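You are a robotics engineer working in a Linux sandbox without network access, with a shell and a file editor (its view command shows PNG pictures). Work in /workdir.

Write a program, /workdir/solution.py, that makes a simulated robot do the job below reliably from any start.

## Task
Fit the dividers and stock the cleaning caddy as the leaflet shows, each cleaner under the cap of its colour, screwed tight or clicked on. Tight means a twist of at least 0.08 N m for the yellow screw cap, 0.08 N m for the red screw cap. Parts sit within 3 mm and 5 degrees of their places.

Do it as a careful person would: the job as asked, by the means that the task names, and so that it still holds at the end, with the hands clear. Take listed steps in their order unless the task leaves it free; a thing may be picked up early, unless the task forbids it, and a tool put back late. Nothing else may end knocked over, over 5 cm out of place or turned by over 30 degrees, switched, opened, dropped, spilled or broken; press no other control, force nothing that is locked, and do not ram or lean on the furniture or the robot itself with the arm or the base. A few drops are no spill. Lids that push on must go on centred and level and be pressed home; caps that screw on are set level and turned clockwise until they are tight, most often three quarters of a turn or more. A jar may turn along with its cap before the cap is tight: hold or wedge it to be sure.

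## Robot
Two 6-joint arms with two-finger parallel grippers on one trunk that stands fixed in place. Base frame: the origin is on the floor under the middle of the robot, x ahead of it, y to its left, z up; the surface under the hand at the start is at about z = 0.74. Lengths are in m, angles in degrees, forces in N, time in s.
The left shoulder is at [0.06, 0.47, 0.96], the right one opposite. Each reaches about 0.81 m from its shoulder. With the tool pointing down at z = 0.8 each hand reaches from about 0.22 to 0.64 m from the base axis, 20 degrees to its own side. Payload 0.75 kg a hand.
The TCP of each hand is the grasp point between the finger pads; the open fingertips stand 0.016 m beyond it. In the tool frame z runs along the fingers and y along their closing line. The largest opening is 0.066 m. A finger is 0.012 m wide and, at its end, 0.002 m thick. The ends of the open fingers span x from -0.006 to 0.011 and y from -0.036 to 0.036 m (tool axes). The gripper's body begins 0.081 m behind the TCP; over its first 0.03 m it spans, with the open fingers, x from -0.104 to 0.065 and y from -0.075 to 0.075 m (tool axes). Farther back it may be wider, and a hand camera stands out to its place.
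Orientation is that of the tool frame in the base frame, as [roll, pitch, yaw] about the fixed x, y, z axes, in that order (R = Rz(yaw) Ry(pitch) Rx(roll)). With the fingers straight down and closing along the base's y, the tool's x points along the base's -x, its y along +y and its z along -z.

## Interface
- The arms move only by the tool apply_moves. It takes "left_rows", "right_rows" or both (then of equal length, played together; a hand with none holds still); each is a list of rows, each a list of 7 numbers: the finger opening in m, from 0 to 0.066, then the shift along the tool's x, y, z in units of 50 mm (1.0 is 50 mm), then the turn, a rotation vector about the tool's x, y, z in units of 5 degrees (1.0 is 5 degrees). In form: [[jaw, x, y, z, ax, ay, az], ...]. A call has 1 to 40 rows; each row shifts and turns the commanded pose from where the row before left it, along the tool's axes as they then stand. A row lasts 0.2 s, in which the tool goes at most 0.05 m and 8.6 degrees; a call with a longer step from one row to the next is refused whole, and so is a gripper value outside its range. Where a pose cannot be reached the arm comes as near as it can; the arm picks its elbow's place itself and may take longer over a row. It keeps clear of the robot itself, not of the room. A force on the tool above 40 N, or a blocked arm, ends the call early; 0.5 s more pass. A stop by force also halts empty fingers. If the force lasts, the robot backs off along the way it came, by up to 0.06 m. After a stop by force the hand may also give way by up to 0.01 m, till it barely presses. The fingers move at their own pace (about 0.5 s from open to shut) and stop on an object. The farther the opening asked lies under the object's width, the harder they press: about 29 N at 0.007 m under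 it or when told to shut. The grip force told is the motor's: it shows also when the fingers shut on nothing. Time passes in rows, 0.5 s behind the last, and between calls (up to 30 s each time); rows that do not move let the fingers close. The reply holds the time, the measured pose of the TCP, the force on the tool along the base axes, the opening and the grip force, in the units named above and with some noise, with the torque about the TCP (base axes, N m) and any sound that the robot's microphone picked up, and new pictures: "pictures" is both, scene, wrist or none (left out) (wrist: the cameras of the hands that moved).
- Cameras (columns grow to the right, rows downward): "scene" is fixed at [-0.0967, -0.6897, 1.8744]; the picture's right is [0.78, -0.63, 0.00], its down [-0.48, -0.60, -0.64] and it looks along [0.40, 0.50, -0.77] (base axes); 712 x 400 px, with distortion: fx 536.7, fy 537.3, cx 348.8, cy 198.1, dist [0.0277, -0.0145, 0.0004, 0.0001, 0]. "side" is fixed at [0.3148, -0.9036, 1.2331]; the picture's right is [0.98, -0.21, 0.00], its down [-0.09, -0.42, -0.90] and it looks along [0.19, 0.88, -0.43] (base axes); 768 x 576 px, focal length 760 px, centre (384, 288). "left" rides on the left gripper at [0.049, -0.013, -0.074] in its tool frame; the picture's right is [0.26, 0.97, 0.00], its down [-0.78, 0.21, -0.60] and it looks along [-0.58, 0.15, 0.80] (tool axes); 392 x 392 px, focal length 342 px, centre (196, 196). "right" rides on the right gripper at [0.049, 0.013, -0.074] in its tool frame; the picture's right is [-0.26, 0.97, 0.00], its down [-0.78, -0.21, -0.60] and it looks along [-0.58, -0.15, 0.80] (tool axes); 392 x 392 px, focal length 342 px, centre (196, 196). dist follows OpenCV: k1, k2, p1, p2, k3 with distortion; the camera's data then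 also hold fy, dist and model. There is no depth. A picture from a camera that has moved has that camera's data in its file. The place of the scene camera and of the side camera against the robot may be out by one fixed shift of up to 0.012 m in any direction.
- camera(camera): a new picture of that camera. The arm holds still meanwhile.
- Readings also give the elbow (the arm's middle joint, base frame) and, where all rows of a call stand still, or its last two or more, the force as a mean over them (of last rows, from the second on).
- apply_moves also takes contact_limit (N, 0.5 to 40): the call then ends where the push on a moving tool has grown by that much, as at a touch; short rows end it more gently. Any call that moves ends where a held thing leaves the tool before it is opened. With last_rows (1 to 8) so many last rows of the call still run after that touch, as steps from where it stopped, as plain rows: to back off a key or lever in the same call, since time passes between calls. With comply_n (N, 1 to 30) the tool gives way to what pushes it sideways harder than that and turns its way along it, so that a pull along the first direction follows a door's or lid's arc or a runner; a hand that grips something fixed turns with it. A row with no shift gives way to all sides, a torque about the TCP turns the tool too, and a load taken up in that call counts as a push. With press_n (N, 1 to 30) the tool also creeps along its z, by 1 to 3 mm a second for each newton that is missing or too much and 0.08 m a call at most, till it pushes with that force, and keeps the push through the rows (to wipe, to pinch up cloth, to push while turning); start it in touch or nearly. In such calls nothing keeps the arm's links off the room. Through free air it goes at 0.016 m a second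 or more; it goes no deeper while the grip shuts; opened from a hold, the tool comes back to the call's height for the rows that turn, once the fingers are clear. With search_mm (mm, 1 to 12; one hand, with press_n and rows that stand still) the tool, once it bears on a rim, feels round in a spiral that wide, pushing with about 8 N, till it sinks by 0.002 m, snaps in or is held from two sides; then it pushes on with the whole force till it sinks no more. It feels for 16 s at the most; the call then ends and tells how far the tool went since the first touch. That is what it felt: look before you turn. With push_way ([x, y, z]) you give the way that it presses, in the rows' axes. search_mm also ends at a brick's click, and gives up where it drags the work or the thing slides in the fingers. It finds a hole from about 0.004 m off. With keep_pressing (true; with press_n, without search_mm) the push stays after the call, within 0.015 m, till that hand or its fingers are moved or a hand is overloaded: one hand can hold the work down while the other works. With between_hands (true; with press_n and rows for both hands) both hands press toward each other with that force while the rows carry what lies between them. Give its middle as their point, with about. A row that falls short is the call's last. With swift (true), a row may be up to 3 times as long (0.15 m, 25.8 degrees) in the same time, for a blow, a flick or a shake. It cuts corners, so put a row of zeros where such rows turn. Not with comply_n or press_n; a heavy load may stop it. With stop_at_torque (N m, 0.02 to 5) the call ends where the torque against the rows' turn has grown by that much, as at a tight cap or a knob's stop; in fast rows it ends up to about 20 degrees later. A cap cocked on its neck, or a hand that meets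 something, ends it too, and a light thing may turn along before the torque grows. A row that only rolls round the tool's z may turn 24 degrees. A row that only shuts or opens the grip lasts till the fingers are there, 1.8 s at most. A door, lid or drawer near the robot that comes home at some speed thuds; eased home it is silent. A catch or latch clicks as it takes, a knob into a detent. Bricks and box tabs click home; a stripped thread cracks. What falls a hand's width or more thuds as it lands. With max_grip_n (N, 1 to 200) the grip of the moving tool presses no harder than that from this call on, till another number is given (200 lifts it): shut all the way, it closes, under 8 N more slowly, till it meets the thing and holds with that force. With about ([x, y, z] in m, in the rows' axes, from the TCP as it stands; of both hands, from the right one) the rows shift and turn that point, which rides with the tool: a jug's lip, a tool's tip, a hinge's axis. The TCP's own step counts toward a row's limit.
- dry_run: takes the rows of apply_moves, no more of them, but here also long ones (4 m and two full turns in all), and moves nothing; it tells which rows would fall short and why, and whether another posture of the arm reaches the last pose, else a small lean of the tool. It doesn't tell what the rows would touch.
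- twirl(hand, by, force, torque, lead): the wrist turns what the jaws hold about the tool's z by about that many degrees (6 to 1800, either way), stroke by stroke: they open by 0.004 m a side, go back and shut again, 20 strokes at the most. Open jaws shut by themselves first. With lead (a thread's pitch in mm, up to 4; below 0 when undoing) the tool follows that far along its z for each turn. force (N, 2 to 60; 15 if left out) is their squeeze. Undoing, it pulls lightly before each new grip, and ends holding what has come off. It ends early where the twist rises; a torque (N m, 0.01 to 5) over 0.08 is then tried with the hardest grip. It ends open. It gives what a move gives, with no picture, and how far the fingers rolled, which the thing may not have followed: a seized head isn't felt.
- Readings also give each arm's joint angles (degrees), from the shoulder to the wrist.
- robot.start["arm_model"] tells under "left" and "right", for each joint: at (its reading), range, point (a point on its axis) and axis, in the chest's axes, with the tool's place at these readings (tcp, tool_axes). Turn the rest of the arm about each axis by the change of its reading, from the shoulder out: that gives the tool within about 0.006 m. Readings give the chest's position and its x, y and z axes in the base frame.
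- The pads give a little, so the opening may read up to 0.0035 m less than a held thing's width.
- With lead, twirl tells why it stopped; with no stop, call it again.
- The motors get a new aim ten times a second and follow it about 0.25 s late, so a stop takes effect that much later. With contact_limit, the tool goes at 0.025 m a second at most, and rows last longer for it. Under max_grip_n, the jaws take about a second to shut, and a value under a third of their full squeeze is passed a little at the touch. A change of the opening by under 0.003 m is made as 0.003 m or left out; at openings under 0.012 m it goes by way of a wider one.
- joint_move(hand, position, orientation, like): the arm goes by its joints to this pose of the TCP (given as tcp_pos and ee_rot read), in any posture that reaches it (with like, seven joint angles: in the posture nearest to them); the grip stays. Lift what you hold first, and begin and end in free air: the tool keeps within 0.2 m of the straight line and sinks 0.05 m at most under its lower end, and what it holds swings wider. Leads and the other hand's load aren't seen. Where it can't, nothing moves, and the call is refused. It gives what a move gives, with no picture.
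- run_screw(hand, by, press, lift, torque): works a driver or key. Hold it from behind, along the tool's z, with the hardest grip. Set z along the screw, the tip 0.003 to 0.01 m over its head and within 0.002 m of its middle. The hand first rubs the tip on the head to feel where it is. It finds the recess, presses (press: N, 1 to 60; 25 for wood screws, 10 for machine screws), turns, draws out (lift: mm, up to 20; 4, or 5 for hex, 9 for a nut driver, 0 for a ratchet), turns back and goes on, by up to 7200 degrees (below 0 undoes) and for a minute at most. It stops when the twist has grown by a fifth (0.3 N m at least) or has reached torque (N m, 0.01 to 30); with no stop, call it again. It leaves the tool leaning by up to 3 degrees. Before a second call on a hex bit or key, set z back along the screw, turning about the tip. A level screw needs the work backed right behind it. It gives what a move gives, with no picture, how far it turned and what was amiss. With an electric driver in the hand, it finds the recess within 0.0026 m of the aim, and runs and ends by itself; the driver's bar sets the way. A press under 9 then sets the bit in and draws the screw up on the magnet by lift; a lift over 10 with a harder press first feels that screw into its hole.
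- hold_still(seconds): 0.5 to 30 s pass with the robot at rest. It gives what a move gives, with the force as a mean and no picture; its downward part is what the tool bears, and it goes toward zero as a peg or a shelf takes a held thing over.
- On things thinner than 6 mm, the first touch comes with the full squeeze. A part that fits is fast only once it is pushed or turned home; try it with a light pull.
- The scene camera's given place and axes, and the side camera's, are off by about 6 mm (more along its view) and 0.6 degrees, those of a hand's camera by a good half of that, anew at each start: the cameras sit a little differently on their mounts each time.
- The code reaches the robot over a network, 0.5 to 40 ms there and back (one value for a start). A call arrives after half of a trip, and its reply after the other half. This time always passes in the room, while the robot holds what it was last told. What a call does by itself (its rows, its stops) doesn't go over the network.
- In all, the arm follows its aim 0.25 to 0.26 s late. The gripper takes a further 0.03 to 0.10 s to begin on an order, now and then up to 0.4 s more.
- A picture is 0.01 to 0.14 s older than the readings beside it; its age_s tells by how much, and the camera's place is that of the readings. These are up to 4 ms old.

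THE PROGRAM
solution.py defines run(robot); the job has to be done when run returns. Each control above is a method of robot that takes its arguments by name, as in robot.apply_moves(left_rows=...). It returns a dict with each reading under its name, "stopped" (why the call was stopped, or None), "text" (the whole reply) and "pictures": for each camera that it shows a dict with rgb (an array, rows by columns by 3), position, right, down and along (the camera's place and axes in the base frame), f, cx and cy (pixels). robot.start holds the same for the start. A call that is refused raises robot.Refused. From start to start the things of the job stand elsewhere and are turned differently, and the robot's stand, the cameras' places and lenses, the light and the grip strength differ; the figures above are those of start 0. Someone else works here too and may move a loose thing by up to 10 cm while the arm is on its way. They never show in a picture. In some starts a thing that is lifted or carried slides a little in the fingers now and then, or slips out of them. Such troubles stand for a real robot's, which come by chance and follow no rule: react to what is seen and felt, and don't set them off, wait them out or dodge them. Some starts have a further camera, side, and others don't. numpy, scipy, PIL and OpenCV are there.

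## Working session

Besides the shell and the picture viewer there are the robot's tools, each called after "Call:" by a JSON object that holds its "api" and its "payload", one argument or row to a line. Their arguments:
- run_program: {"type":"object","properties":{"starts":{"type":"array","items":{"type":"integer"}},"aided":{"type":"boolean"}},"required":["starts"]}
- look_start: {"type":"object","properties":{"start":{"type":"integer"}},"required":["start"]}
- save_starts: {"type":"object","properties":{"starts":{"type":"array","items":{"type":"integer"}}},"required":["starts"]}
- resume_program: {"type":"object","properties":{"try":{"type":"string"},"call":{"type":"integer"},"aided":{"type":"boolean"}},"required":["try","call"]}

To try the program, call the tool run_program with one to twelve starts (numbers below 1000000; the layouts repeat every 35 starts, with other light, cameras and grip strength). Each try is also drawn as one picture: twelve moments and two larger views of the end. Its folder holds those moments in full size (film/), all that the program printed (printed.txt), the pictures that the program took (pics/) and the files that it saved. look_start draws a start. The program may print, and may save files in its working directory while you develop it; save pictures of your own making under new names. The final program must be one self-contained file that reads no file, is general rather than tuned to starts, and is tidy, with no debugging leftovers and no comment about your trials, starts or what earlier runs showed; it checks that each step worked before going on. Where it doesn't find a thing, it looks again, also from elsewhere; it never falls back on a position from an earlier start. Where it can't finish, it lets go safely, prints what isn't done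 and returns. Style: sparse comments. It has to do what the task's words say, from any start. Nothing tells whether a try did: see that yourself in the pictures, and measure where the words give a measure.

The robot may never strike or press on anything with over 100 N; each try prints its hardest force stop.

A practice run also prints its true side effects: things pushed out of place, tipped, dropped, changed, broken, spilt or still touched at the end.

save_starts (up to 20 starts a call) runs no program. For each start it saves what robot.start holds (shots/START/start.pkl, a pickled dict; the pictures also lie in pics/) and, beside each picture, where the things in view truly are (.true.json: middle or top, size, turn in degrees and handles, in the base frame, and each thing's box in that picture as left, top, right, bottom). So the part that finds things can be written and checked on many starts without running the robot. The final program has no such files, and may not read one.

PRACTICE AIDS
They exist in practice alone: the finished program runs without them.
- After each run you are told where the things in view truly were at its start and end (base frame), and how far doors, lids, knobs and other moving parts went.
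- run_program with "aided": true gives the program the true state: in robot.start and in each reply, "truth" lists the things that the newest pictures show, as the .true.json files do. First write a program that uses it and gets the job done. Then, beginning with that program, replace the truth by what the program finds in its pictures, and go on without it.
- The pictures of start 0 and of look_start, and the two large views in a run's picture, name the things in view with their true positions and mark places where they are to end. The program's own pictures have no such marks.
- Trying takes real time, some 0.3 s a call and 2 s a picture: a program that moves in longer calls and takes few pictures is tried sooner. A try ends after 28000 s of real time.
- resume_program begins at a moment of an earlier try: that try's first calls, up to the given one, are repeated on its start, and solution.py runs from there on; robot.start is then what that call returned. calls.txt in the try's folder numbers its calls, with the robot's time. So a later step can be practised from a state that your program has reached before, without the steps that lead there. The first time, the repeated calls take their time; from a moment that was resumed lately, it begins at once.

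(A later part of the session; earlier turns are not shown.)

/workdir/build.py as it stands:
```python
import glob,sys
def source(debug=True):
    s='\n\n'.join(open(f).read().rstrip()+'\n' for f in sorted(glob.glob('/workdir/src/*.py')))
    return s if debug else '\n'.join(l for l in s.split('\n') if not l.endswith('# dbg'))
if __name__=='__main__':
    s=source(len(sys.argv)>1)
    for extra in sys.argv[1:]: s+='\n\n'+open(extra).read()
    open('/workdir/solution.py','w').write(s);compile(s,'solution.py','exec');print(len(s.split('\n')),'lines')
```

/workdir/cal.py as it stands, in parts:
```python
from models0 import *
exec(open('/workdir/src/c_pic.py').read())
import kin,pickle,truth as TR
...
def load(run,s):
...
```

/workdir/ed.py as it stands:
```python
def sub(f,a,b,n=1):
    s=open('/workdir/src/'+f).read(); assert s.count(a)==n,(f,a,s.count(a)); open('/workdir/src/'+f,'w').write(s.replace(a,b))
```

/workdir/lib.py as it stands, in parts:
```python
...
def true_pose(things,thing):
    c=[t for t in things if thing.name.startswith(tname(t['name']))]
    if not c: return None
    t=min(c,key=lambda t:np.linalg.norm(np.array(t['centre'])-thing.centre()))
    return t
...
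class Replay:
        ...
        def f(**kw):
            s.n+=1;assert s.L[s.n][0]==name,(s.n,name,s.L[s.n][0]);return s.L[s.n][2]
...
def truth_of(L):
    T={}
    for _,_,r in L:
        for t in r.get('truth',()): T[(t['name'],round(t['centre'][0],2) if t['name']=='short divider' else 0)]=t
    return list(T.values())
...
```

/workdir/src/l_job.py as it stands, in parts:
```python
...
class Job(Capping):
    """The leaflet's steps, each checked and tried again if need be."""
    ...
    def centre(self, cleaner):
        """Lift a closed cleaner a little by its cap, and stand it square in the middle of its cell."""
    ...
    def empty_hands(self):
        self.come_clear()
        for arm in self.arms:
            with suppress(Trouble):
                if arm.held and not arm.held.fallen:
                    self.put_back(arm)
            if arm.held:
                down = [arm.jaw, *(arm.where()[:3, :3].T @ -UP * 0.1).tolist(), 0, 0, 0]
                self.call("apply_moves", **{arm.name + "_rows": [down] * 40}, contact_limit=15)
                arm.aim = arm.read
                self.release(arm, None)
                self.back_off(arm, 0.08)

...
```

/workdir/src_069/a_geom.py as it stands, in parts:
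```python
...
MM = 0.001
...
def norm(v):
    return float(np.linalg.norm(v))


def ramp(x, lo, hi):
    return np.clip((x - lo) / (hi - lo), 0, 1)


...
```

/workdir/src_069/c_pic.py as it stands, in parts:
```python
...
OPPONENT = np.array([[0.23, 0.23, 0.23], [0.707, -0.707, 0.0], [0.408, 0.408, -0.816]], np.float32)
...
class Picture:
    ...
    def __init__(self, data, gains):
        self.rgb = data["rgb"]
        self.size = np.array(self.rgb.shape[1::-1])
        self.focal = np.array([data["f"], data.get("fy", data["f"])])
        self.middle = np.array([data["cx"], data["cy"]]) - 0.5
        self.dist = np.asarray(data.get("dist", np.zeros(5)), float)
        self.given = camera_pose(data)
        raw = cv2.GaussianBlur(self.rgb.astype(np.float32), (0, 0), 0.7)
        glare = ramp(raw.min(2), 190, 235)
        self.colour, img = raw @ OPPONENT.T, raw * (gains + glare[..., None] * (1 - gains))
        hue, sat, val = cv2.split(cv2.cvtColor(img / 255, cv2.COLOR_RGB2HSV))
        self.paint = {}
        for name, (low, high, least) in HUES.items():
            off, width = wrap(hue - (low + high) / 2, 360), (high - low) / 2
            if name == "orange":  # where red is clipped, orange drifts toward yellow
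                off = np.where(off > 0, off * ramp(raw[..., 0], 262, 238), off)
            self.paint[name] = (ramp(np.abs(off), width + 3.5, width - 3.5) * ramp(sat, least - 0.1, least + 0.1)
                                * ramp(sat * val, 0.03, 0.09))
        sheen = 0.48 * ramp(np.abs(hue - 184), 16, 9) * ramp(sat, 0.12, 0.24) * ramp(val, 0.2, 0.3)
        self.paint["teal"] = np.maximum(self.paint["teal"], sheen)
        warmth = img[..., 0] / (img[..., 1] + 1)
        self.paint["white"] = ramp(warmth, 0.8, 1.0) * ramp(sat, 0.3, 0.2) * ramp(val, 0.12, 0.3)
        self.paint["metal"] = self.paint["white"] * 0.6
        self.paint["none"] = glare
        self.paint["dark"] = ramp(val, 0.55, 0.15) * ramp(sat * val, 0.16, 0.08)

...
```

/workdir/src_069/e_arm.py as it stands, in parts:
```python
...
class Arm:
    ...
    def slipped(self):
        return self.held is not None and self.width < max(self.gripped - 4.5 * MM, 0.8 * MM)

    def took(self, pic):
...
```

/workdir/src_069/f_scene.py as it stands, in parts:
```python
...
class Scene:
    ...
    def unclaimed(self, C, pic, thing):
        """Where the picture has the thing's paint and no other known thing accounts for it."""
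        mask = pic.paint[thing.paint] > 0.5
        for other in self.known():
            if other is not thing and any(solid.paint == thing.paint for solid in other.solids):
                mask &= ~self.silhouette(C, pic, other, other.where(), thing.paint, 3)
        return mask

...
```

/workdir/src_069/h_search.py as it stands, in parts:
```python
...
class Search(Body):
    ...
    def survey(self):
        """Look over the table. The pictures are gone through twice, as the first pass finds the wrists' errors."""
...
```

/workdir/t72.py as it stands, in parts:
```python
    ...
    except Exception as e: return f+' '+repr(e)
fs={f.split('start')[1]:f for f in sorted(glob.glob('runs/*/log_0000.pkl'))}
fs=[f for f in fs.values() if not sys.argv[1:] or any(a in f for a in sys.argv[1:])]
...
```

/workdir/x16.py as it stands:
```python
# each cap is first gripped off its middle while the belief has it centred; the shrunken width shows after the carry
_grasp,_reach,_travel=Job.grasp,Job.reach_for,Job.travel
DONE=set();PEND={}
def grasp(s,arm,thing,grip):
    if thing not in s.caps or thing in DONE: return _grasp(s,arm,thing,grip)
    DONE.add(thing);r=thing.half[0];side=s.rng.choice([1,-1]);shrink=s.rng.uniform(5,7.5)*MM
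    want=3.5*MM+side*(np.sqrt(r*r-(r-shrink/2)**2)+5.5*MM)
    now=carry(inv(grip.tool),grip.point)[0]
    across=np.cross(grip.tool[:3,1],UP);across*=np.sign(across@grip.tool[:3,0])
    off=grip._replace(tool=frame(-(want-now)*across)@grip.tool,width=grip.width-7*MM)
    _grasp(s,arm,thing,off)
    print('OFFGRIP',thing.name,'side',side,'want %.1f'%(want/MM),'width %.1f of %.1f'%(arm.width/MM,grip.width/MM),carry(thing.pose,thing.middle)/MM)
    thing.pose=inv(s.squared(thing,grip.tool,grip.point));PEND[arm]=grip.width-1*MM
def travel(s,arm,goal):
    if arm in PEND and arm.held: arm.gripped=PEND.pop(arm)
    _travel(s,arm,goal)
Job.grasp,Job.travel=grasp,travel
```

View /workdir/v/m.png

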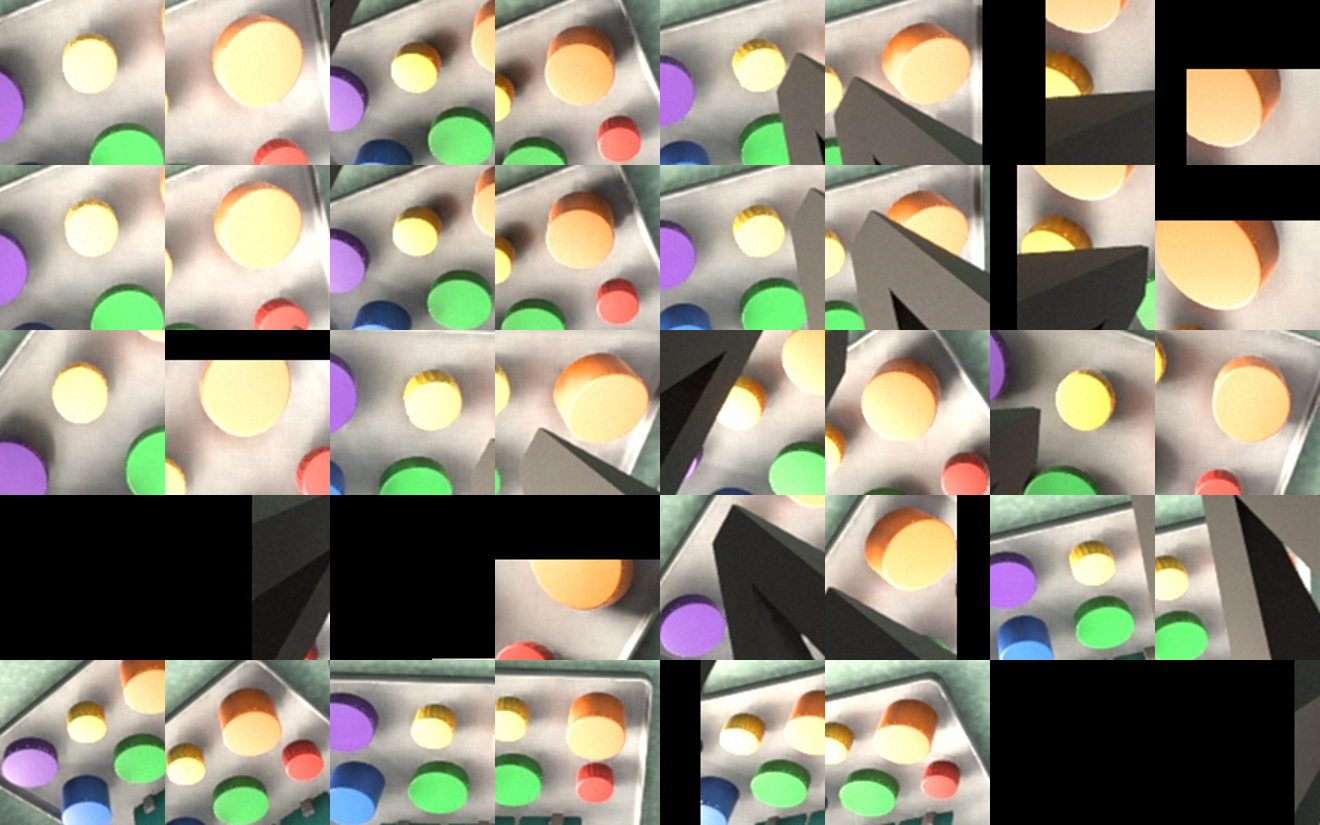

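```bash
cd /workdir && nproc; ls runs/*/log_0000.pkl | wc -l; python3 - <<'E'
from ed import sub
sub('c_pic.py','''        self.colour, img = raw @ OPPONENT.T, raw * (gains + glare[..., None] * (1 - gains))
''','''        self.colour = raw @ OPPONENT.T
        img = raw * np.maximum(gains + glare[..., None] * (1 - gains), ramp(raw, 200, 252))  # clipped stays clipped
''')
sub('c_pic.py','''        self.paint["teal"] = np.maximum(self.paint["teal"], sheen)
''','''        red, green, blue = cv2.split(raw)
        bleached = 0.48 * ramp(red, 240, 250) * ramp(green, 195, 215) * ramp(green - blue, 18, 40)
        for name, pale in (("teal", sheen), ("orange", bleached), ("yellow", bleached * ramp(green, 235, 250))):
            self.paint[name] = np.maximum(self.paint[name], pale)
''')
sub('f_scene.py','''        mask = pic.paint[thing.paint] > 0.5
''','''        mask = pic.paint[thing.paint] > (0.3 if thing in self.caps else 0.5)
''')
E
cat > t71.py <<'E'
# survey replay over all logs: what is missing or wrong afterwards
exec(open('lib.py').read())
import io,contextlib
from multiprocessing import Pool
def one(f):
    try:
        L=pickle.load(open(f,'rb'))
        if len(L)<13 or [x[0] for x in L[1:4]]!=['apply_moves','camera','camera'] or L[0][2]['t']>1: return
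        job=Job(Replay(L));job.T=truth_of(L[:13])
        with contextlib.redirect_stdout(io.StringIO()): job.survey()
        bad=[th.name if th.pose is None else 'WRONG '+th.name for th in job.things if th.pose is None or true_pose(job.T,th) and norm(th.centre()-true_pose(job.T,th)['centre'])>0.03]
        return '%s %s'%(f.split('/')[1],bad)
    except Exception as e: return f+' '+repr(e)
fs={f.split('start')[1]:f for f in sorted(glob.glob('runs/*/log_0000.pkl'))}
fs=[f for f in fs.values() if not sys.argv[1:] or any(a in f for a in sys.argv[1:])]
with Pool(2) as p:
    for r in p.imap(one,fs):
        if r: print(r,flush=True)
E
time python3 t71.py 4133; (python3 t71.py > v/t71_new.txt; SRC=src_069 python3 t71.py > v/t71_old.txt) > /dev/null 2>&1 &
cd /workdir; for s in 4134 4135 4136; do echo == $s; grep -E "OFFGRIP|aside|^trouble|slipped|TRUE.*(cap|lid)|^=== (screw|click)" runs/071_start$s/full.txt | sed -n '/OFFGRIP/,$p' | grep -v "cannot be found" | uniq | cut -c1-150 | head -48; done
```

```text
2
100
071_start4133 []
== 4134
OFFGRIP blue cap side -1 want -13.4 width 43.2 of 49.8 [-15.22  -0.00   7.33]
trouble: the blue cap has slipped
      TRUE blue spray cap [0.353, 0.022, 0.911] yaw=-88.0 tilt=1 foot_top_z=[0.894, 0.927]
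   aside 1 17.229886095327014 (np.float64(0.8817204301075269), 93, array([ -0.25,   5.56,  -2.98,  -3.07,  -0.61,  -0.46]))
   aside -1 17.229886095327014 (np.float64(0.10714285714285714), 112, array([  0.36,   2.69,   8.70,  -2.75,   0.65,   0.34]))
      TRUE blue spray cap [0.545, 0.126, 0.76] yaw=-101.0 tilt=180 foot_top_z=[0.744, 0.776]
the blue cap slipped out
      TRUE blue spray cap [0.343, 0.034, 0.886] yaw=-106.0 tilt=179 foot_top_z=[0.87, 0.903]
trouble: the blue cap has slipped
      TRUE blue spray cap [0.345, 0.031, 0.886] yaw=-111.0 tilt=178 foot_top_z=[0.868, 0.903]
   aside 1 16.532040558442276 (np.float64(0.44144144144144143), 111, array([  2.13,   5.78, -15.68,   6.56,   3.24,   3.73]))
   aside -1 16.532040558442276 (np.float64(0.0784313725490196), 102, array([ -0.60,  -6.74,  15.84,   0.89,   0.50,   0.99]))
trouble: the blue cap is not where it was
      TRUE blue spray cap [0.535, 0.133, 0.767] yaw=-122.0 tilt=159 foot_top_z=[0.74, 0.795]
trouble: the blue cap is not where it was
      TRUE blue spray cap [0.535, 0.133, 0.767] yaw=-122.0 tilt=159 foot_top_z=[0.74, 0.795]
trouble: stopped on the way: stopped in row 1 (left hand): the held thing left the tool; the commanded pose is now the measured one
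      TRUE blue spray cap [0.533, 0.127, 0.767] yaw=-119.0 tilt=160 foot_top_z=[0.74, 0.794]
   aside 1 28.850975339809285 (np.float64(0.0), 23, array([  0.00,   0.00,   0.00,   0.00,  -0.00,  -0.00]))
   aside -1 28.850975339809285 (np.float64(0.3118279569892473), 93, array([ -0.78,  -3.28,   1.91,  11.67,   1.02,   2.73]))
trouble: the blue cap has slipped
      TRUE blue spray cap [0.533, 0.127, 0.767] yaw=-119.0 tilt=160 foot_top_z=[0.74, 0.794]
the blue cap slipped out
      TRUE blue spray cap [0.35, 0.037, 0.886] yaw=-126.0 tilt=154 foot_top_z=[0.86, 0.912]
      TRUE blue spray cap [0.346, 0.03, 0.886] yaw=-125.0 tilt=176 foot_top_z=[0.868, 0.905]
trouble: the blue cap does not sit level on the blue can
      TRUE blue spray cap [0.347, 0.029, 0.923] yaw=-125.0 tilt=175 foot_top_z=[0.904, 0.942]
trouble: stopped on the way: stopped in row 10 (left hand): the force on the tool passed its limit at 42 N (the readings are from after the stop); the
      TRUE blue spray cap [0.346, 0.024, 0.887] yaw=-126.0 tilt=179 foot_top_z=[0.87, 0.904]
=== click_on blue cap False call 650
OFFGRIP orange cap side -1 want -15.1 width 43.9 of 49.8 [-15.38  -0.00  12.03]
trouble: the orange cap has slipped
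      TRUE orange spray cap [0.348, -0.045, 0.904] yaw=-89.0 tilt=1 foot_top_z=[0.888, 0.921]
   aside 1 16.256168593551212 (np.float64(0.8556701030927835), 97, array([ -0.52,   3.63,  -2.30,  -0.14,  -0.26,   0.14]))
   aside -1 16.256168593551212 (np.float64(0.12605042016806722), 119, array([  3.74,  -3.43,   3.56,   1.08,   0.28,   0.39]))
      TRUE orange spray cap [0.339, -0.037, 0.861] yaw=-88.0 tilt=0 foot_top_z=[0.845, 0.877]
      TRUE orange spray cap [0.338, -0.036, 0.861] yaw=-77.0 tilt=0 foot_top_z=[0.845, 0.877]
      TRUE orange spray cap [0.343, -0.043, 0.86] yaw=-77.0 tilt=0 foot_top_z=[0.844, 0.876]
=== click_on orange cap True call 718
trouble: the fingers do not come down around the green cap
      TRUE green shaker lid [0.513, 0.18, 0.751] yaw=-96.0 tilt=0 foot_top_z=[0.744, 0.759]
      TRUE green shaker lid [0.271, 0.1, 0.839] yaw=-80.0 tilt=0 foot_top_z=[0.831, 0.846]
      TRUE green shaker lid [0.271, 0.101, 0.839] yaw=-80.0 tilt=0 foot_top_z=[0.831, 0.846]
      TRUE green shaker lid [0.271, 0.101, 0.838] yaw=-80.0 tilt=0 foot_top_z=[0.83, 0.845]
=== click_on green cap True call 787
OFFGRIP purple cap side 1 want 22.1 width 46.8 of 54.8 [ 20.29   0.00   9.05]
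trouble: the purple cap has slipped
      TRUE purple shaker lid [0.253, 0.045, 0.869] yaw=-88.0 tilt=2 foot_top_z=[0.86, 0.877]
== 4135
OFFGRIP yellow cap side 1 want 18.2 width 30.5 of 35.0 [ 17.22  -0.00   6.39]
      TRUE yellow screw cap [0.34, 0.1, 0.858] yaw=-58.0 tilt=0 foot_top_z=[0.848, 0.867]
      TRUE yellow screw cap [0.337, 0.102, 0.852] yaw=-70.0 tilt=0 foot_top_z=[0.842, 0.861]
=== screw_on yellow cap True call 409
OFFGRIP blue cap side -1 want -14.1 width 41.0 of 49.8 [-16.55   0.00   7.99]
trouble: the blue cap has slipped
      TRUE blue spray cap [0.35, 0.023, 0.907] yaw=-89.0 tilt=1 foot_top_z=[0.89, 0.924]
   aside 1 18.98956521086813 (np.float64(0.8809523809523809), 84, array([ -0.71,   6.04,  -3.72,  -1.16,   0.31,  -0.05]))
   aside -1 18.98956521086813 (np.float64(0.14150943396226415), 106, array([  1.56,   2.09,   6.74,   0.76,   2.25,   1.38]))
      TRUE blue spray cap [0.34, 0.034, 0.861] yaw=-90.0 tilt=1 foot_top_z=[0.845, 0.878]
      TRUE blue spray cap [0.339, 0.036, 0.861] yaw=-90.0 tilt=0 foot_top_z=[0.845, 0.877]
      TRUE blue spray cap [0.339, 0.036, 0.86] yaw=-89.0 tilt=0 foot_top_z=[0.844, 0.876]
=== click_on blue cap True call 511
OFFGRIP orange cap side -1 want -14.0 width 44.0 of 49.8 [-14.02  -0.00  11.50]
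trouble: the orange cap has slipped
      TRUE orange spray cap [0.35, -0.03, 0.906] yaw=-28.0 tilt=1 foot_top_z=[0.889, 0.922]
   aside 1 16.3490505948789 (np.float64(0.9787234042553191), 94, array([ -0.33,   1.92,  -0.55,  -1.22,  -0.32,   0.02]))
   aside -1 16.3490505948789 (np.float64(0.1893939393939394), 132, array([ -2.04,   5.38,  -6.11,  -0.63,   0.27,   1.53]))
      TRUE orange spray cap [0.34, -0.037, 0.861] yaw=-28.0 tilt=1 foot_top_z=[0.845, 0.877]
      TRUE orange spray cap [0.34, -0.036, 0.861] yaw=-28.0 tilt=0 foot_top_z=[0.845, 0.877]
      TRUE orange spray cap [0.34, -0.036, 0.86] yaw=-28.0 tilt=0 foot_top_z=[0.844, 0.876]
=== click_on orange cap True call 580
trouble: the fingers missed the green cap
      TRUE green shaker lid [0.506, 0.174, 0.751] yaw=-93.0 tilt=0 foot_top_z=[0.744, 0.759]
      TRUE green shaker lid [0.271, 0.103, 0.839] yaw=-92.0 tilt=1 foot_top_z=[0.831, 0.847]
      TRUE green shaker lid [0.27, 0.104, 0.839] yaw=-92.0 tilt=0 foot_top_z=[0.831, 0.846]
      TRUE green shaker lid [0.27, 0.104, 0.838] yaw=-92.0 tilt=0 foot_top_z=[0.83, 0.845]
=== click_on green cap True call 650
OFFGRIP purple cap side -1 want -15.0 width 50.5 of 54.8 [-11.90   0.00  10.82]
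      TRUE purple shaker lid [0.27, 0.03, 0.838] yaw=-88.0 tilt=2 foot_top_z=[0.83, 0.847]
      TRUE purple shaker lid [0.27, 0.03, 0.839] yaw=-91.0 tilt=0 foot_top_z=[0.831, 0.846]
      TRUE purple shaker lid [0.27, 0.03, 0.838] yaw=-91.0 tilt=0 foot_top_z=[0.83, 0.845]
=== click_on purple cap True call 698
OFFGRIP red cap side -1 want -12.7 width 28.8 of 35.0 [-13.50   0.00   7.32]
trouble: the red cap has slipped
      TRUE red screw cap [0.277, -0.026, 0.885] yaw=-8.0 tilt=0 foot_top_z=[0.876, 0.895]
   aside 1 14.444345126754204 (np.float64(0.7678571428571429), 56, array([ -0.67,   4.41,  -1.74,  -3.28,   0.02,  -0.13]))
   aside -1 14.444345126754204 (np.float64(0.3469387755102041), 49, array([ -3.55,  -0.31,   4.80,   4.14,  -0.55,  -1.07]))
trouble: stopped on the way: stopped in row 7 (left hand): the held thing left the tool; the commanded pose is now the measured one
      TRUE red screw cap [0.605, 0.103, 0.762] yaw=76.0 tilt=90 foot_top_z=[0.739, 0.785]
the red cap slipped out
trouble: the red cap is not where it was
      TRUE red screw cap [0.595, 0.068, 0.761] yaw=-104.0 tilt=90 foot_top_z=[0.736, 0.787]
trouble: the red cap is not where it was
      TRUE red screw cap [0.595, 0.068, 0.761] yaw=-104.0 tilt=90 foot_top_z=[0.736, 0.787]
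trouble: the red cap is not seen where it should be
      TRUE red screw cap [0.257, -0.032, 0.9] yaw=-124.0 tilt=93 foot_top_z=[0.875, 0.925]
trouble: the red cap is not seen where it should be
== 4136
OFFGRIP yellow cap side -1 want -11.4 width 28.8 of 35.0 [-11.27  -0.00   6.79]
trouble: the yellow cap has slipped
      TRUE yellow screw cap [0.345, 0.097, 0.885] yaw=-55.0 tilt=1 foot_top_z=[0.875, 0.895]
   aside 1 14.444345126754204 (np.float64(0.8148148148148148), 54, array([ -0.94,   3.88,  -0.82,  -2.56,  -1.21,  -0.40]))
   aside -1 14.444345126754204 (np.float64(0.3953488372093023), 43, array([ -1.14, -12.28,   6.89,  12.61,   4.33,   5.89]))
      TRUE yellow screw cap [0.414, 0.458, 0.758] yaw=-56.0 tilt=90 foot_top_z=[0.738, 0.779]
the yellow cap slipped out
      TRUE yellow screw cap [0.414, 0.458, 0.758] yaw=-56.0 tilt=90 foot_top_z=[0.738, 0.779]
=== screw_on yellow cap False call 888
trouble: the fingers missed the blue cap
      TRUE blue spray cap [0.527, 0.03, 0.76] yaw=-89.0 tilt=0 foot_top_z=[0.744, 0.776]
      TRUE blue spray cap [0.333, 0.034, 0.861] yaw=-89.0 tilt=0 foot_top_z=[0.845, 0.878]
      TRUE blue spray cap [0.333, 0.035, 0.861] yaw=-89.0 tilt=0 foot_top_z=[0.845, 0.877]
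      TRUE blue spray cap [0.333, 0.035, 0.86] yaw=-89.0 tilt=0 foot_top_z=[0.844, 0.876]
=== click_on blue cap True call 950
OFFGRIP orange cap side -1 want -13.6 width 44.1 of 49.8 [-10.63  -0.00  11.17]
trouble: the orange cap has slipped
      TRUE orange spray cap [0.343, -0.045, 0.9] yaw=-99.0 tilt=1 foot_top_z=[0.883, 0.917]
   aside 1 16.067519180878843 (np.float64(0.77), 100, array([  0.09,   1.52,  -0.90,  -0.55,   0.76,   0.31]))
   aside -1 16.067519180878843 (np.float64(0.10526315789473684), 114, array([ -0.20,   3.13,   1.70,  -0.55,   0.15,  -0.14]))
      TRUE orange spray cap [0.334, -0.034, 0.861] yaw=-101.0 tilt=0 foot_top_z=[0.845, 0.877]
      TRUE orange spray cap [0.333, -0.033, 0.861] yaw=-104.0 tilt=0 foot_top_z=[0.845, 0.877]
      TRUE orange spray cap [0.334, -0.033, 0.86] yaw=-103.0 tilt=0 foot_top_z=[0.844, 0.876]
=== click_on orange cap True call 1017
OFFGRIP green cap side 1 want 20.9 width 48.9 of 54.8 [ 20.20   0.00   7.49]
trouble: the green cap has slipped
      TRUE green shaker lid [0.245, 0.115, 0.867] yaw=-89.0 tilt=0 foot_top_z=[0.86, 0.875]
   aside 1 16.867598796856246 (np.float64(0.0594059405940594), 101, array([  0.49,  -1.57,   0.83,   0.02,   0.10,   0.06]))
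   aside -1 16.867598796856246 (np.float64(0.9), 110, array([ -0.07,   2.05,  -2.45,  -0.85,   0.31,  -0.53]))
      TRUE green shaker lid [0.264, 0.104, 0.839] yaw=-88.0 tilt=0 foot_top_z=[0.831, 0.846]
      TRUE green shaker lid [0.264, 0.105, 0.839] yaw=-88.0 tilt=0 foot_top_z=[0.831, 0.846]
      TRUE green shaker lid [0.264, 0.105, 0.838] yaw=-89.0 tilt=0 foot_top_z=[0.83, 0.845]
=== click_on green cap True call 1119
trouble: the fingers missed the purple cap
      TRUE purple shaker lid [0.432, 0.048, 0.752] yaw=-98.0 tilt=0 foot_top_z=[0.744, 0.759]
      TRUE purple shaker lid [0.263, 0.033, 0.839] yaw=-113.0 tilt=1 foot_top_z=[0.831, 0.847]
      TRUE purple shaker lid [0.263, 0.034, 0.839] yaw=-115.0 tilt=0 foot_top_z=[0.831, 0.846]
      TRUE purple shaker lid [0.263, 0.034, 0.838] yaw=-115.0 tilt=0 foot_top_z=[0.83, 0.845]
=== click_on purple cap True call 1195
OFFGRIP red cap side -1 want -11.9 width 30.0 of 35.0 [-11.87  -0.00   9.11]
trouble: the red cap has slipped
      TRUE red screw cap [0.262, -0.033, 0.858] yaw=-9.0 tilt=1 foot_top_z=[0.848, 0.868]
   aside 1 13.995261976375378 (np.float64(1.0), 37, array([ -0.63,   2.83,   1.41,  -1.30,   0.30,   0.54]))
   aside -1 13.995261976375378 (np.float64(0.2222222222222222), 27, array([ -4.29,   3.02,  13.94,  -0.42,  -1.07,  -0.33]))
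      TRUE red screw cap [0.261, -0.038, 0.865] yaw=-13.0 tilt=15 foot_top_z=[0.85, 0.881]
trouble: stopped on the way: stopped in row 5 (left hand): the held thing left the tool; the commanded pose is now the measured one
      TRUE red screw cap [0.268, -0.029, 0.858] yaw=-18.0 tilt=0 foot_top_z=[0.848, 0.867]
the red cap slipped out
real	0m5.590s
user	0m5.648s
sys	0m0.104s
```

```bash
cd /workdir && for a in "4134 blue" "4135 red" "4136 yellow" "4136 red"; do set -- $a; echo == $a; grep -A48 "OFFGRIP $2" runs/071_start$1/full.txt | grep -E "^\[|trouble|off |set on" | cut -c1-130 | head -20; done
```

```text
== 4134 blue
[427] 669s 3  l [0.5107, 0.0986, 0.8003] w0.0428 g11.9 F[1.0, -0.1, -2.9]  
[428] 673s 11  r [0.3202, -0.1173, 0.9022] w0.0659 g0.0 F[3.6, 3.2, -1.0]  
[429] 678s 22  l [0.3434, 0.0328, 0.9161] w0.0428 g12.3 F[0.5, -0.1, 1.6]  
trouble: the blue cap has slipped
[431] 678s 1  l [0.3434, 0.0328, 0.916] w0.0428 g11.8 F[0.7, -0.3, 2.0]  
[433] 680s 3  l [0.3434, 0.0333, 0.9486] w0.0428 g12.0 F[0.6, -0.2, -1.7]  
[434] 680s joint_move  l [0.3433, 0.0336, 0.9488] w0.0428 g11.5 F[0.6, 1.3, -1.3]  
[435] 681s 1  r [0.32, -0.1178, 0.902] w0.0659 g0.1 F[3.1, 3.2, -0.7]  
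[436] 682s 3  r [0.3209, -0.1173, 0.9336] w0.0659 g0.1 F[-0.1, 0.4, -2.8]  
[437] 683s joint_move  r [0.3215, -0.1175, 0.9335] w0.0659 g0.1 F[-1.5, -1.2, -0.6]  
[438] 684s 1  r [0.3215, -0.1175, 0.9335] w0.0659 g0.1 F[-0.1, -0.9, -0.4]  
[439] 686s 17  l [0.3343, 0.1021, 0.9627] w0.0133 g0.1 F[-2.2, 1.6, -0.8] stopped in row 7 (left hand): the held thing left the to
[440] 688s 8  r [0.2955, -0.1164, 1.0185] w0.0659 g0.0 F[-1.9, -4.6, -1.4]  
[441] 691s 11  l [0.2986, 0.3339, 1.0072] w0.0 g20.8 F[2.3, -1.7, 0.4]  
[442] 694s 13  r [0.4007, -0.3593, 1.0181] w0.0659 g0.0 F[-3.3, -1.5, -1.8]  
[443] 696s 5  r [0.4301, -0.4232, 1.0176] w0.0659 g0.1 F[-4.7, 0.0, -0.4]  
[444] 698s 7  r [0.3756, -0.176, 1.0186] w0.0659 g0.1 F[-4.1, -3.2, -2.4]  
[445] 699s 5  r [0.3733, -0.0647, 1.0186] w0.0659 g0.0 F[-5.1, -6.1, -3.0]  
[446] 701s 7  r [0.3599, -0.0946, 0.9901] w0.0659 g0.0 F[5.3, 4.3, 1.4]  
[447] 703s 7  r [0.4414, -0.2044, 1.0169] w0.0659 g0.1 F[-4.8, -4.2, -3.2]  
== 4135 red
[720] 956s 2  l [0.5049, 0.2493, 0.7873] w0.0288 g33.0 F[0.5, 0.4, -2.6]  
[721] 959s 6  r [0.2513, -0.1776, 0.8957] w0.0655 g0.1 F[2.6, 2.7, -0.6]  
[722] 965s 27  l [0.2663, -0.0394, 0.8921] w0.0288 g33.0 F[0.2, 0.0, 0.6]  
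trouble: the red cap has slipped
[724] 966s 1  l [0.2662, -0.039, 0.8909] w0.0288 g33.0 F[0.1, -1.2, 1.3]  
[726] 967s 3  l [0.2664, -0.0392, 0.9213] w0.0288 g33.0 F[0.0, -0.7, -2.3]  
[727] 968s joint_move  l [0.267, -0.0401, 0.9212] w0.0288 g32.7 F[3.0, -4.8, 0.8]  
[728] 968s 1  r [0.2517, -0.1778, 0.8954] w0.0655 g0.1 F[2.4, 1.8, -1.1]  
[729] 970s 3  r [0.2534, -0.1757, 0.9286] w0.0655 g0.0 F[-0.1, 0.4, -2.4]  
[730] 970s joint_move  r [0.2546, -0.1747, 0.93] w0.0655 g0.0 F[-0.1, 0.9, 1.2]  
[731] 971s 1  r [0.2541, -0.1746, 0.9301] w0.0655 g0.2 F[0.2, 0.7, -1.7]  
[732] 976s 22  l [0.2986, 0.3245, 1.0008] w0.0288 g33.0 F[2.8, -1.5, 1.1]  
[733] 978s 7  r [0.2118, -0.0624, 1.0117] w0.0655 g0.0 F[-1.8, -3.9, -1.7]  
[735] 980s 5  r [0.181, -0.1333, 1.0159] w0.0655 g0.0 F[0.7, 3.5, 1.4]  
[737] 984s 13  r [0.4133, -0.1387, 0.9027] w0.0655 g0.0 F[-3.3, -2.5, -0.4]  
[738] 987s 21  l [0.2817, 0.1623, 1.001] w0.0 g25.6 F[-0.8, 0.5, -0.3] stopped in row 7 (left hand): the held thing left the tool;
trouble: stopped on the way: stopped in row 7 (left hand): the held thing left the tool; the commanded pose is now the measured on
[740] 988s 1  l [0.2817, 0.1623, 1.001] w0.0 g25.6 F[0.0, 0.4, 0.2]  
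[741] 988s 1  l [0.2818, 0.1624, 1.001] w0.0111 g0.0 F[-0.1, -1.2, 0.3]  
[742] 990s 3  l [0.2823, 0.1614, 1.0406] w0.0111 g0.1 F[0.2, -0.4, -1.5]  
== 4136 yellow
[323] 429s 2  l [0.4296, 0.1237, 0.7883] w0.0288 g32.9 F[0.3, 0.5, -2.2]  
[324] 434s 16  r [0.4073, -0.0617, 0.9192] w0.0657 g0.1 F[-4.9, -4.1, -0.7]  
[325] 437s 13  l [0.3298, 0.0985, 0.8964] w0.0288 g33.3 F[-0.2, 0.6, 0.3]  
trouble: the yellow cap has slipped
[327] 438s 1  l [0.3296, 0.0987, 0.8943] w0.0288 g32.5 F[-1.2, 1.3, 1.7]  
[329] 439s 3  l [0.3297, 0.0995, 0.9271] w0.0288 g32.3 F[0.0, -0.6, -3.1]  
[330] 440s joint_move  l [0.3298, 0.0996, 0.9273] w0.0288 g32.4 F[0.0, -0.6, 0.0]  
[331] 441s 1  r [0.4072, -0.0613, 0.9196] w0.0657 g0.2 F[-5.3, -3.4, -0.8]  
[332] 442s 3  r [0.4089, -0.0602, 0.9496] w0.0657 g0.0 F[-0.5, 0.6, -2.4]  
[333] 442s joint_move  r [0.4086, -0.0605, 0.9467] w0.0657 g0.0 F[-3.3, -2.5, -0.5]  
[334] 443s 1  r [0.4086, -0.0605, 0.9467] w0.0657 g0.1 F[-3.1, -2.4, -0.2]  
[335] 446s 13  l [0.2979, 0.3197, 1.0032] w0.0288 g32.3 F[3.0, -2.2, 0.1]  
[336] 450s 14  r [0.2312, -0.0656, 0.9997] w0.0657 g0.1 F[-0.1, -0.8, 0.0] stopped in row 13 (left hand): the held thing left the 
[337] 451s 4  r [0.2904, -0.1031, 1.0211] w0.0657 g0.1 F[0.4, -0.6, -2.1]  
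[338] 454s 10  r [0.1635, 0.0206, 1.0186] w0.0657 g0.0 F[-2.6, -7.6, -3.3]  
[339] 458s 17  r [0.4084, -0.3639, 1.0162] w0.0657 g0.0 F[-3.8, -1.5, -1.7]  
[340] 459s 5  r [0.4364, -0.42, 1.0145] w0.0657 g0.1 F[-2.4, -0.7, -0.5]  
[341] 462s 7  r [0.3851, -0.171, 1.0185] w0.0657 g0.1 F[-3.6, -3.1, -1.6]  
[342] 463s 5  r [0.3433, -0.0696, 0.9916] w0.0657 g0.1 F[-3.4, -5.0, -1.5]  
[343] 464s 2  r [0.3715, -0.0976, 0.9921] w0.0657 g0.1 F[4.7, 5.1, 0.9]  
== 4136 red
[1217] 1460s 2  l [0.5041, 0.2019, 0.7912] w0.03 g33.2 F[-0.7, 0.0, -2.6]  
[1218] 1463s 5  r [0.2134, -0.17, 0.9022] w0.0657 g0.0 F[2.8, 2.6, -0.8]  
[1219] 1469s 26  l [0.2579, -0.0364, 0.8974] w0.0297 g33.1 F[0.2, -0.6, 1.5]  
   off [  7.07  11.51  10.89   1.27  -0.81   0.63]
[1222] 1471s 3  l [0.2508, -0.0461, 0.8834] w0.0297 g32.5 F[-2.3, 5.2, -0.4]  
[1223] 1472s 5  l [0.2522, -0.0479, 0.8862] w0.0297 g32.8 F[-0.2, -0.6, 1.9]  
   off [  2.48  -1.16  -0.96   0.33   1.69   0.30]
[1226] 1474s 2  l [0.2505, -0.0467, 0.8841] w0.0297 g32.4 F[3.7, -7.7, -0.9]  
[1227] 1475s 5  l [0.2485, -0.0453, 0.8855] w0.0297 g32.3 F[0.8, -2.0, 0.7]  
   off [ -1.30  -1.20  -0.06   0.53  -0.13  -2.67]
[1230] 1478s 5  l [0.2505, -0.0462, 0.8732] w0.0294 g31.8 F[1.3, -2.1, 6.6]  
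trouble: the red cap has slipped
[1232] 1478s 1  l [0.2505, -0.0462, 0.8732] w0.0294 g31.1 F[0.2, -2.0, 5.7]  
[1234] 1480s 5  l [0.2509, -0.0455, 0.9346] w0.0294 g31.3 F[-0.3, -0.8, -1.9]  
[1235] 1481s joint_move  l [0.251, -0.0462, 0.9359] w0.0294 g31.5 F[1.6, -4.9, 0.6]  
[1236] 1481s 1  r [0.2132, -0.1702, 0.9019] w0.0657 g0.1 F[1.7, 2.8, -0.7]  
[1237] 1482s 3  r [0.2136, -0.1694, 0.9337] w0.0657 g0.1 F[0.2, 0.0, -3.1]  
[1238] 1483s joint_move  r [0.2137, -0.1692, 0.9338] w0.0657 g0.0 F[1.0, 0.8, 1.4]  
[1239] 1484s 1  r [0.2135, -0.1691, 0.9339] w0.0657 g0.2 F[0.2, 1.0, -0.2]  
[1240] 1489s 21  l [0.296, 0.3215, 1.0052] w0.0294 g31.3 F[3.4, -1.7, 1.2]  
```

```bash
cd /workdir && cp src_069/k_caps.py src_069/l_job.py src/ && python3 - <<'E'
from ed import sub
sub('e_arm.py','''        return self.held is not None and self.width < max(self.gripped - 4.5 * MM, 0.8 * MM)
''','''        """Whether the fingers have closed past their load; a cap that has only slid aside is still held."""
        if self.held is None:
            return False
        return self.width < (self.gripped / 2 if "cap" in self.held.kind else max(self.gripped - 4.5 * MM, 0.8 * MM))
''')
E
grep -l "fingers have lost" runs/*/full.txt; for f in $(grep -l "fingers have lost" runs/0{5,6}*/full.txt | tail -4); do echo == $f; grep -B16 -A2 "fingers have lost" $f | grep -v "sees\|TRUE.*bottle" | cut -c1-260 | head -16; done
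```

```text
runs/047_start4023/full.txt
```

```bash
cd /workdir && grep -c "fingers have lost" runs/*/printed.txt | grep -v ":0"; grep -B22 -A3 "fingers have lost" runs/047_start4023/full.txt | grep -v "sees\|TRUE.*bottle\|miss" | cut -c1-330; grep -n twirl runs/069_start7016/calls.txt | tr '\n' ' '; wc -l v/t71_*.txt
```

```text
runs/045_start5008/printed.txt:1
runs/047_start4023/printed.txt:1
runs/052_start6010/printed.txt:1
runs/052_start6011/printed.txt:1
runs/055_start6024/printed.txt:1
runs/058_start6029/printed.txt:1
runs/058_start6032/printed.txt:1
runs/069_start7016/printed.txt:1
   off [  5.38   1.13  -1.80  -0.09   0.69   0.01]
[320] 423s 1  l [0.3312, 0.1028, 0.8844] w0.0339 g32.4 F[3.0, -4.2, -0.6]  
[321] 424s 4  l [0.3287, 0.102, 0.8834] w0.0339 g32.7 F[-0.5, -0.9, 2.1]  
   off [ -0.96  -0.45  -0.37  -0.09   0.26  -0.08]
[324] 426s 5  l [0.3294, 0.1016, 0.8749] w0.0339 g32.9 F[-2.1, 0.5, 14.4]  
   set on [  1.49  -0.52   3.92   0.06  -0.84   0.34]
      TRUE yellow screw cap [0.327, 0.1, 0.865] yaw=-44.0 tilt=2 foot_top_z=[0.855, 0.875]
[328] 436s twirl {'hand': 'left', 'by': 100.0, 'force': 15, 'torque': 0.15, 'lead': 3} l [0.3276, 0.1159, 0.8694] w0.0525 g0.1 F[0.0, -0.7, 2.3]  ['fingers rolled: 100.0', 'strokes: 2']
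[329] 436s joint_move  l [0.3263, 0.1174, 0.8678] w0.0525 g0.1 F[1.2, -0.8, 1.2]  
[330] 441s 20  l [0.328, 0.1045, 0.8654] w0.0486 g0.1 F[-1.1, 3.7, 0.2]  
[331] 445s twirl {'hand': 'left', 'by': 100.0, 'force': 15, 'torque': 0.15, 'lead': 3} l [0.3267, 0.1033, 0.8659] w0.0 g2.1 F[-1.7, 3.5, 1.4] the jaws are shut, and hold nothing ['fingers rolled: 0.0', 'strokes: 0']
[332] 446s joint_move  l [0.3255, 0.105, 0.8645] w0.0 g1.3 F[0.8, -1.0, 0.9]  
trouble: the fingers have lost the yellow cap
      TRUE yellow screw cap [0.299, 0.14, 0.82] yaw=-36.0 tilt=90 foot_top_z=[0.797, 0.843]
[334] 447s 1  l [0.3256, 0.1056, 0.8636] w0.0109 g0.0 F[2.0, -1.7, 1.5]  
364:364 479.9 s twirl 367:367 493.1 s twirl 370:370 506.4 s twirl 373:373 519.6 s twirl 376:376 532.9 s twirl 379:379 546.0 s twirl 382:382 559.1 s twirl 385:385 579.6 s twirl 388:388 594.9 s twirl 625:625 863.7 s twirl 628:628 876.9 s twirl 631:631 889.9 s twirl 634:634 903.1 s twirl 637:637 916.1 s twirl 640:640 929.3 s twirl 643:643 942.4 s twirl 646:646 977.1 s twirl 666:666 1023.3 s twirl 669:669 1039.0 s twirl 14 v/t71_new.txt
```

```bash
cd /workdir && sleep 500; wc -l v/t71_*.txt
```

```text
  84 v/t71_new.txt
  84 v/t71_old.txt
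 168 total
```

```bash
cd /workdir && diff v/t71_old.txt v/t71_new.txt; grep -v "\[\]" v/t71_new.txt; python3 build.py devrun.py x16.py x9.py
```

```text
12c12
< 041_start4003 ['yellow cap']
---
> 041_start4003 []
15c15
< 043_start4006 ['yellow bottle']
---
> 043_start4006 []
44c44
< 050_start4056 ['yellow cap']
---
> 050_start4056 []
81c81
< 071_start4133 ['yellow bottle', 'yellow cap', 'orange cap']
---
> 071_start4133 []
2776 lines
```

Call:
{"api": "run_program", "payload": {
  "starts": [4133,4134,4135,4136],
  "aided": true
}}

```text
start 4133: the program ran to its end; ended at 1465 s after 1096 calls; force stops 0; side effects: none; picture: runs/072_start4133/film.png
truly, at the start (base frame, m): cleaning caddy middle [0.547, -0.112, 0.771], turned -15.0 degrees; long divider middle [0.668, 0.17, 0.772], turned -90.0 degrees; short divider middle [0.628, 0.17, 0.772], turned -90.0 degrees; short divider middle [0.588, 0.17, 0.772], turned -90.0 degrees; yellow bottle middle [0.492, -0.455, 0.8], turned -90.0 degrees; blue can middle [0.492, -0.295, 0.807], turned -90.0 degrees; orange can middle [0.588, -0.375, 0.807], turned -90.0 degrees; green shaker middle [0.588, -0.455, 0.792], turned -90.0 degrees; purple shaker middle [0.588, -0.295, 0.792], turned -90.0 degrees; red bottle middle [0.492, -0.375, 0.8], turned -90.0 degrees; yellow screw cap middle [0.448, 0.17, 0.753], turned -90.0 degrees; blue spray cap middle [0.526, 0.092, 0.76], turned -90.0 degrees; orange spray cap middle [0.448, 0.248, 0.76], turned -90.0 degrees; green shaker lid middle [0.526, 0.17, 0.751], turned -90.0 degrees; purple shaker lid middle [0.448, 0.092, 0.751], turned -90.0 degrees; red screw cap middle [0.526, 0.248, 0.753], turned -90.0 degrees
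truly, at the end (base frame, m): cleaning caddy middle [0.304, 0.017, 0.771], turned -90.0 degrees; long divider middle [0.304, 0.017, 0.772], turned -90.0 degrees; short divider middle [0.304, -0.017, 0.772], turned 180.0 degrees; short divider middle [0.304, 0.051, 0.772], turned 180.0 degrees; yellow bottle middle [0.338, 0.087, 0.8], turned -90.0 degrees; blue can middle [0.339, 0.019, 0.807], turned -89.0 degrees; orange can middle [0.338, -0.051, 0.807], turned -92.0 degrees; green shaker middle [0.27, 0.088, 0.792], turned -90.0 degrees; purple shaker middle [0.269, 0.018, 0.792], turned -93.0 degrees; red bottle middle [0.269, -0.052, 0.8], turned -90.0 degrees; yellow screw cap middle [0.338, 0.087, 0.852], turned -61.0 degrees; blue spray cap middle [0.339, 0.019, 0.86], turned -86.0 degrees; orange spray cap middle [0.338, -0.051, 0.86], turned -106.0 degrees; green shaker lid middle [0.27, 0.088, 0.838], turned -87.0 degrees; purple shaker lid middle [0.269, 0.018, 0.838], turned -134.0 degrees; red screw cap middle [0.269, -0.052, 0.852], turned 4.0 degrees
{'stopped on the way: stopped in row 2 (left hand): the held th': 1, 'the fingers do not come down around the purple cap': 1, 'the fingers missed the red cap': 1, 'the red bottle is not seen where it should be': 1}

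start 4134: the program ran to its end; ended at 1034 s after 723 calls; force stops 0; side effects: none; picture: runs/072_start4134/film.png
truly, at the start (base frame, m): cleaning caddy middle [0.52, -0.06, 0.771], turned 173.0 degrees; long divider middle [0.668, 0.17, 0.772], turned -90.0 degrees; short divider middle [0.628, 0.17, 0.772], turned -90.0 degrees; short divider middle [0.588, 0.17, 0.772], turned -90.0 degrees; yellow bottle middle [0.492, -0.455, 0.8], turned -90.0 degrees; blue can middle [0.492, -0.295, 0.807], turned -90.0 degrees; orange can middle [0.588, -0.375, 0.807], turned -90.0 degrees; green shaker middle [0.588, -0.455, 0.792], turned -90.0 degrees; purple shaker middle [0.588, -0.295, 0.792], turned -90.0 degrees; red bottle middle [0.492, -0.375, 0.8], turned -90.0 degrees; yellow screw cap middle [0.464, 0.342, 0.749], turned -139.0 degrees; blue spray cap middle [0.526, 0.092, 0.76], turned -90.0 degrees; orange spray cap middle [0.448, 0.248, 0.76], turned -90.0 degrees; green shaker lid middle [0.526, 0.17, 0.751], turned -90.0 degrees; purple shaker lid middle [0.448, 0.092, 0.751], turned -90.0 degrees; red screw cap middle [0.526, 0.248, 0.753], turned -90.0 degrees
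truly, at the end (base frame, m): cleaning caddy middle [0.302, 0.046, 0.771], turned -90.0 degrees; long divider middle [0.302, 0.046, 0.772], turned -90.0 degrees; short divider middle [0.302, 0.012, 0.772], turned -180.0 degrees; short divider middle [0.302, 0.08, 0.772], turned -180.0 degrees; yellow bottle middle [0.335, 0.116, 0.8], turned -89.0 degrees; blue can middle [0.336, 0.046, 0.807], turned -91.0 degrees; orange can middle [0.337, -0.021, 0.807], turned -90.0 degrees; green shaker middle [0.268, 0.115, 0.792], turned -88.0 degrees; purple shaker middle [0.268, 0.046, 0.792], turned -92.0 degrees; red bottle middle [0.268, -0.023, 0.8], turned 0.0 degrees; yellow screw cap middle [0.335, 0.116, 0.852], turned -111.0 degrees; blue spray cap middle [0.336, 0.046, 0.86], turned -94.0 degrees; orange spray cap middle [0.337, -0.021, 0.86], turned -103.0 degrees; green shaker lid middle [0.268, 0.115, 0.838], turned -90.0 degrees; purple shaker lid middle [0.268, 0.046, 0.838], turned -90.0 degrees; red screw cap middle [0.268, -0.023, 0.852], turned -23.0 degrees
{'the fingers missed the yellow cap': 1, 'the fingers missed the red cap': 1}

start 4135: the program ran to its end; ended at 1154 s after 817 calls; force stops 0; side effects: none; picture: runs/072_start4135/film.png
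truly, at the start (base frame, m): cleaning caddy middle [0.459, -0.1, 0.771], turned 100.0 degrees; long divider middle [0.668, 0.17, 0.772], turned -90.0 degrees; short divider middle [0.628, 0.17, 0.772], turned -90.0 degrees; short divider middle [0.588, 0.17, 0.772], turned -90.0 degrees; yellow bottle middle [0.492, -0.455, 0.8], turned -90.0 degrees; blue can middle [0.492, -0.295, 0.807], turned -90.0 degrees; orange can middle [0.588, -0.375, 0.807], turned -90.0 degrees; green shaker middle [0.588, -0.455, 0.792], turned -90.0 degrees; purple shaker middle [0.588, -0.295, 0.792], turned -90.0 degrees; red bottle middle [0.492, -0.375, 0.8], turned -90.0 degrees; yellow screw cap middle [0.448, 0.17, 0.753], turned -90.0 degrees; blue spray cap middle [0.526, 0.092, 0.76], turned -90.0 degrees; orange spray cap middle [0.448, 0.248, 0.76], turned -90.0 degrees; green shaker lid middle [0.526, 0.17, 0.751], turned -90.0 degrees; purple shaker lid middle [0.448, 0.092, 0.751], turned -90.0 degrees; red screw cap middle [0.526, 0.248, 0.753], turned -90.0 degrees
truly, at the end (base frame, m): cleaning caddy middle [0.302, 0.033, 0.771], turned -91.0 degrees; long divider middle [0.302, 0.033, 0.772], turned -91.0 degrees; short divider middle [0.301, -0.001, 0.772], turned 179.0 degrees; short divider middle [0.302, 0.067, 0.772], turned 179.0 degrees; yellow bottle middle [0.337, 0.101, 0.8], turned -92.0 degrees; blue can middle [0.336, 0.033, 0.807], turned -89.0 degrees; orange can middle [0.336, -0.036, 0.807], turned -92.0 degrees; green shaker middle [0.268, 0.103, 0.792], turned -93.0 degrees; purple shaker middle [0.267, 0.032, 0.792], turned 75.0 degrees; red bottle middle [0.267, -0.034, 0.8], turned -92.0 degrees; yellow screw cap middle [0.337,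 0.101, 0.852], turned 41.0 degrees; blue spray cap middle [0.336, 0.033, 0.86], turned -88.0 degrees; orange spray cap middle [0.336, -0.036, 0.86], turned -105.0 degrees; green shaker lid middle [0.268, 0.103, 0.838], turned -88.0 degrees; purple shaker lid middle [0.267, 0.032, 0.838], turned -136.0 degrees; red screw cap middle [0.267, -0.034, 0.852], turned -120.0 degrees
{'stopped on the way: stopped in row 6 (right hand): the held t': 1, 'the fingers missed the yellow cap': 1, 'the green cap is not seen where it should be': 1, 'the fingers missed the purple cap': 1, 'the fingers missed the red cap': 1}

start 4136: the program ran to its end; ended at 1772 s after 1430 calls; force stops 0; side effects: none; picture: runs/072_start4136/film.png
truly, at the start (base frame, m): cleaning caddy middle [0.505, -0.151, 0.771], turned -94.0 degrees; long divider middle [0.668, 0.12, 0.772], turned -90.0 degrees; short divider middle [0.628, 0.12, 0.772], turned -90.0 degrees; short divider middle [0.588, 0.12, 0.772], turned -90.0 degrees; yellow bottle middle [0.48, -0.504, 0.8], turned -89.0 degrees; blue can middle [0.477, -0.344, 0.807], turned -89.0 degrees; orange can middle [0.574, -0.422, 0.807], turned -89.0 degrees; green shaker middle [0.576, -0.502, 0.792], turned -89.0 degrees; purple shaker middle [0.573, -0.342, 0.792], turned -89.0 degrees; red bottle middle [0.478, -0.424, 0.8], turned -89.0 degrees; yellow screw cap middle [0.448, 0.12, 0.753], turned -90.0 degrees; blue spray cap middle [0.526, 0.042, 0.76], turned -90.0 degrees; orange spray cap middle [0.448, 0.198, 0.76], turned -90.0 degrees; green shaker lid middle [0.526, 0.12, 0.751], turned -90.0 degrees; purple shaker lid middle [0.448, 0.042, 0.751], turned -90.0 degrees; red screw cap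 middle [0.526, 0.198, 0.753], turned -90.0 degrees
truly, at the end (base frame, m): cleaning caddy middle [0.302, 0.024, 0.771], turned -89.0 degrees; long divider middle [0.302, 0.025, 0.772], turned -89.0 degrees; short divider middle [0.303, -0.01, 0.772], turned -179.0 degrees; short divider middle [0.302, 0.059, 0.772], turned -179.0 degrees; yellow bottle middle [0.335, 0.093, 0.8], turned -90.0 degrees; blue can middle [0.337, 0.026, 0.807], turned -89.0 degrees; orange can middle [0.337, -0.043, 0.807], turned -86.0 degrees; green shaker middle [0.267, 0.094, 0.792], turned -89.0 degrees; purple shaker middle [0.268, 0.025, 0.792], turned -90.0 degrees; red bottle middle [0.272, -0.039, 0.8], turned -88.0 degrees; yellow screw cap middle [0.335, 0.093, 0.852], turned -56.0 degrees; blue spray cap middle [0.337, 0.026, 0.86], turned -90.0 degrees; orange spray cap middle [0.337, -0.043, 0.86], turned -11.0 degrees; green shaker lid middle [0.267, 0.094, 0.838], turned -85.0 degrees; purple shaker lid middle [0.268, 0.025, 0.838], turned -110.0 degrees; red screw cap middle [0.272, -0.039, 0.858], turned -18.0 degrees
=== screw_on red cap False call 1322
UNDONE ['close the red bottle']
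{'the short divider 1 does not go down': 1, 'the fingers missed the blue cap': 1, 'the blue cap is not where it was': 1, 'the green cap is not seen where it should be': 2, 'the fingers missed the purple cap': 1, 'the red cap does not sit level on the red bottle': 1, 'stopped on the way: stopped in row 6 (left hand): the held th': 1, 'the red cap cannot be found': 7}
```

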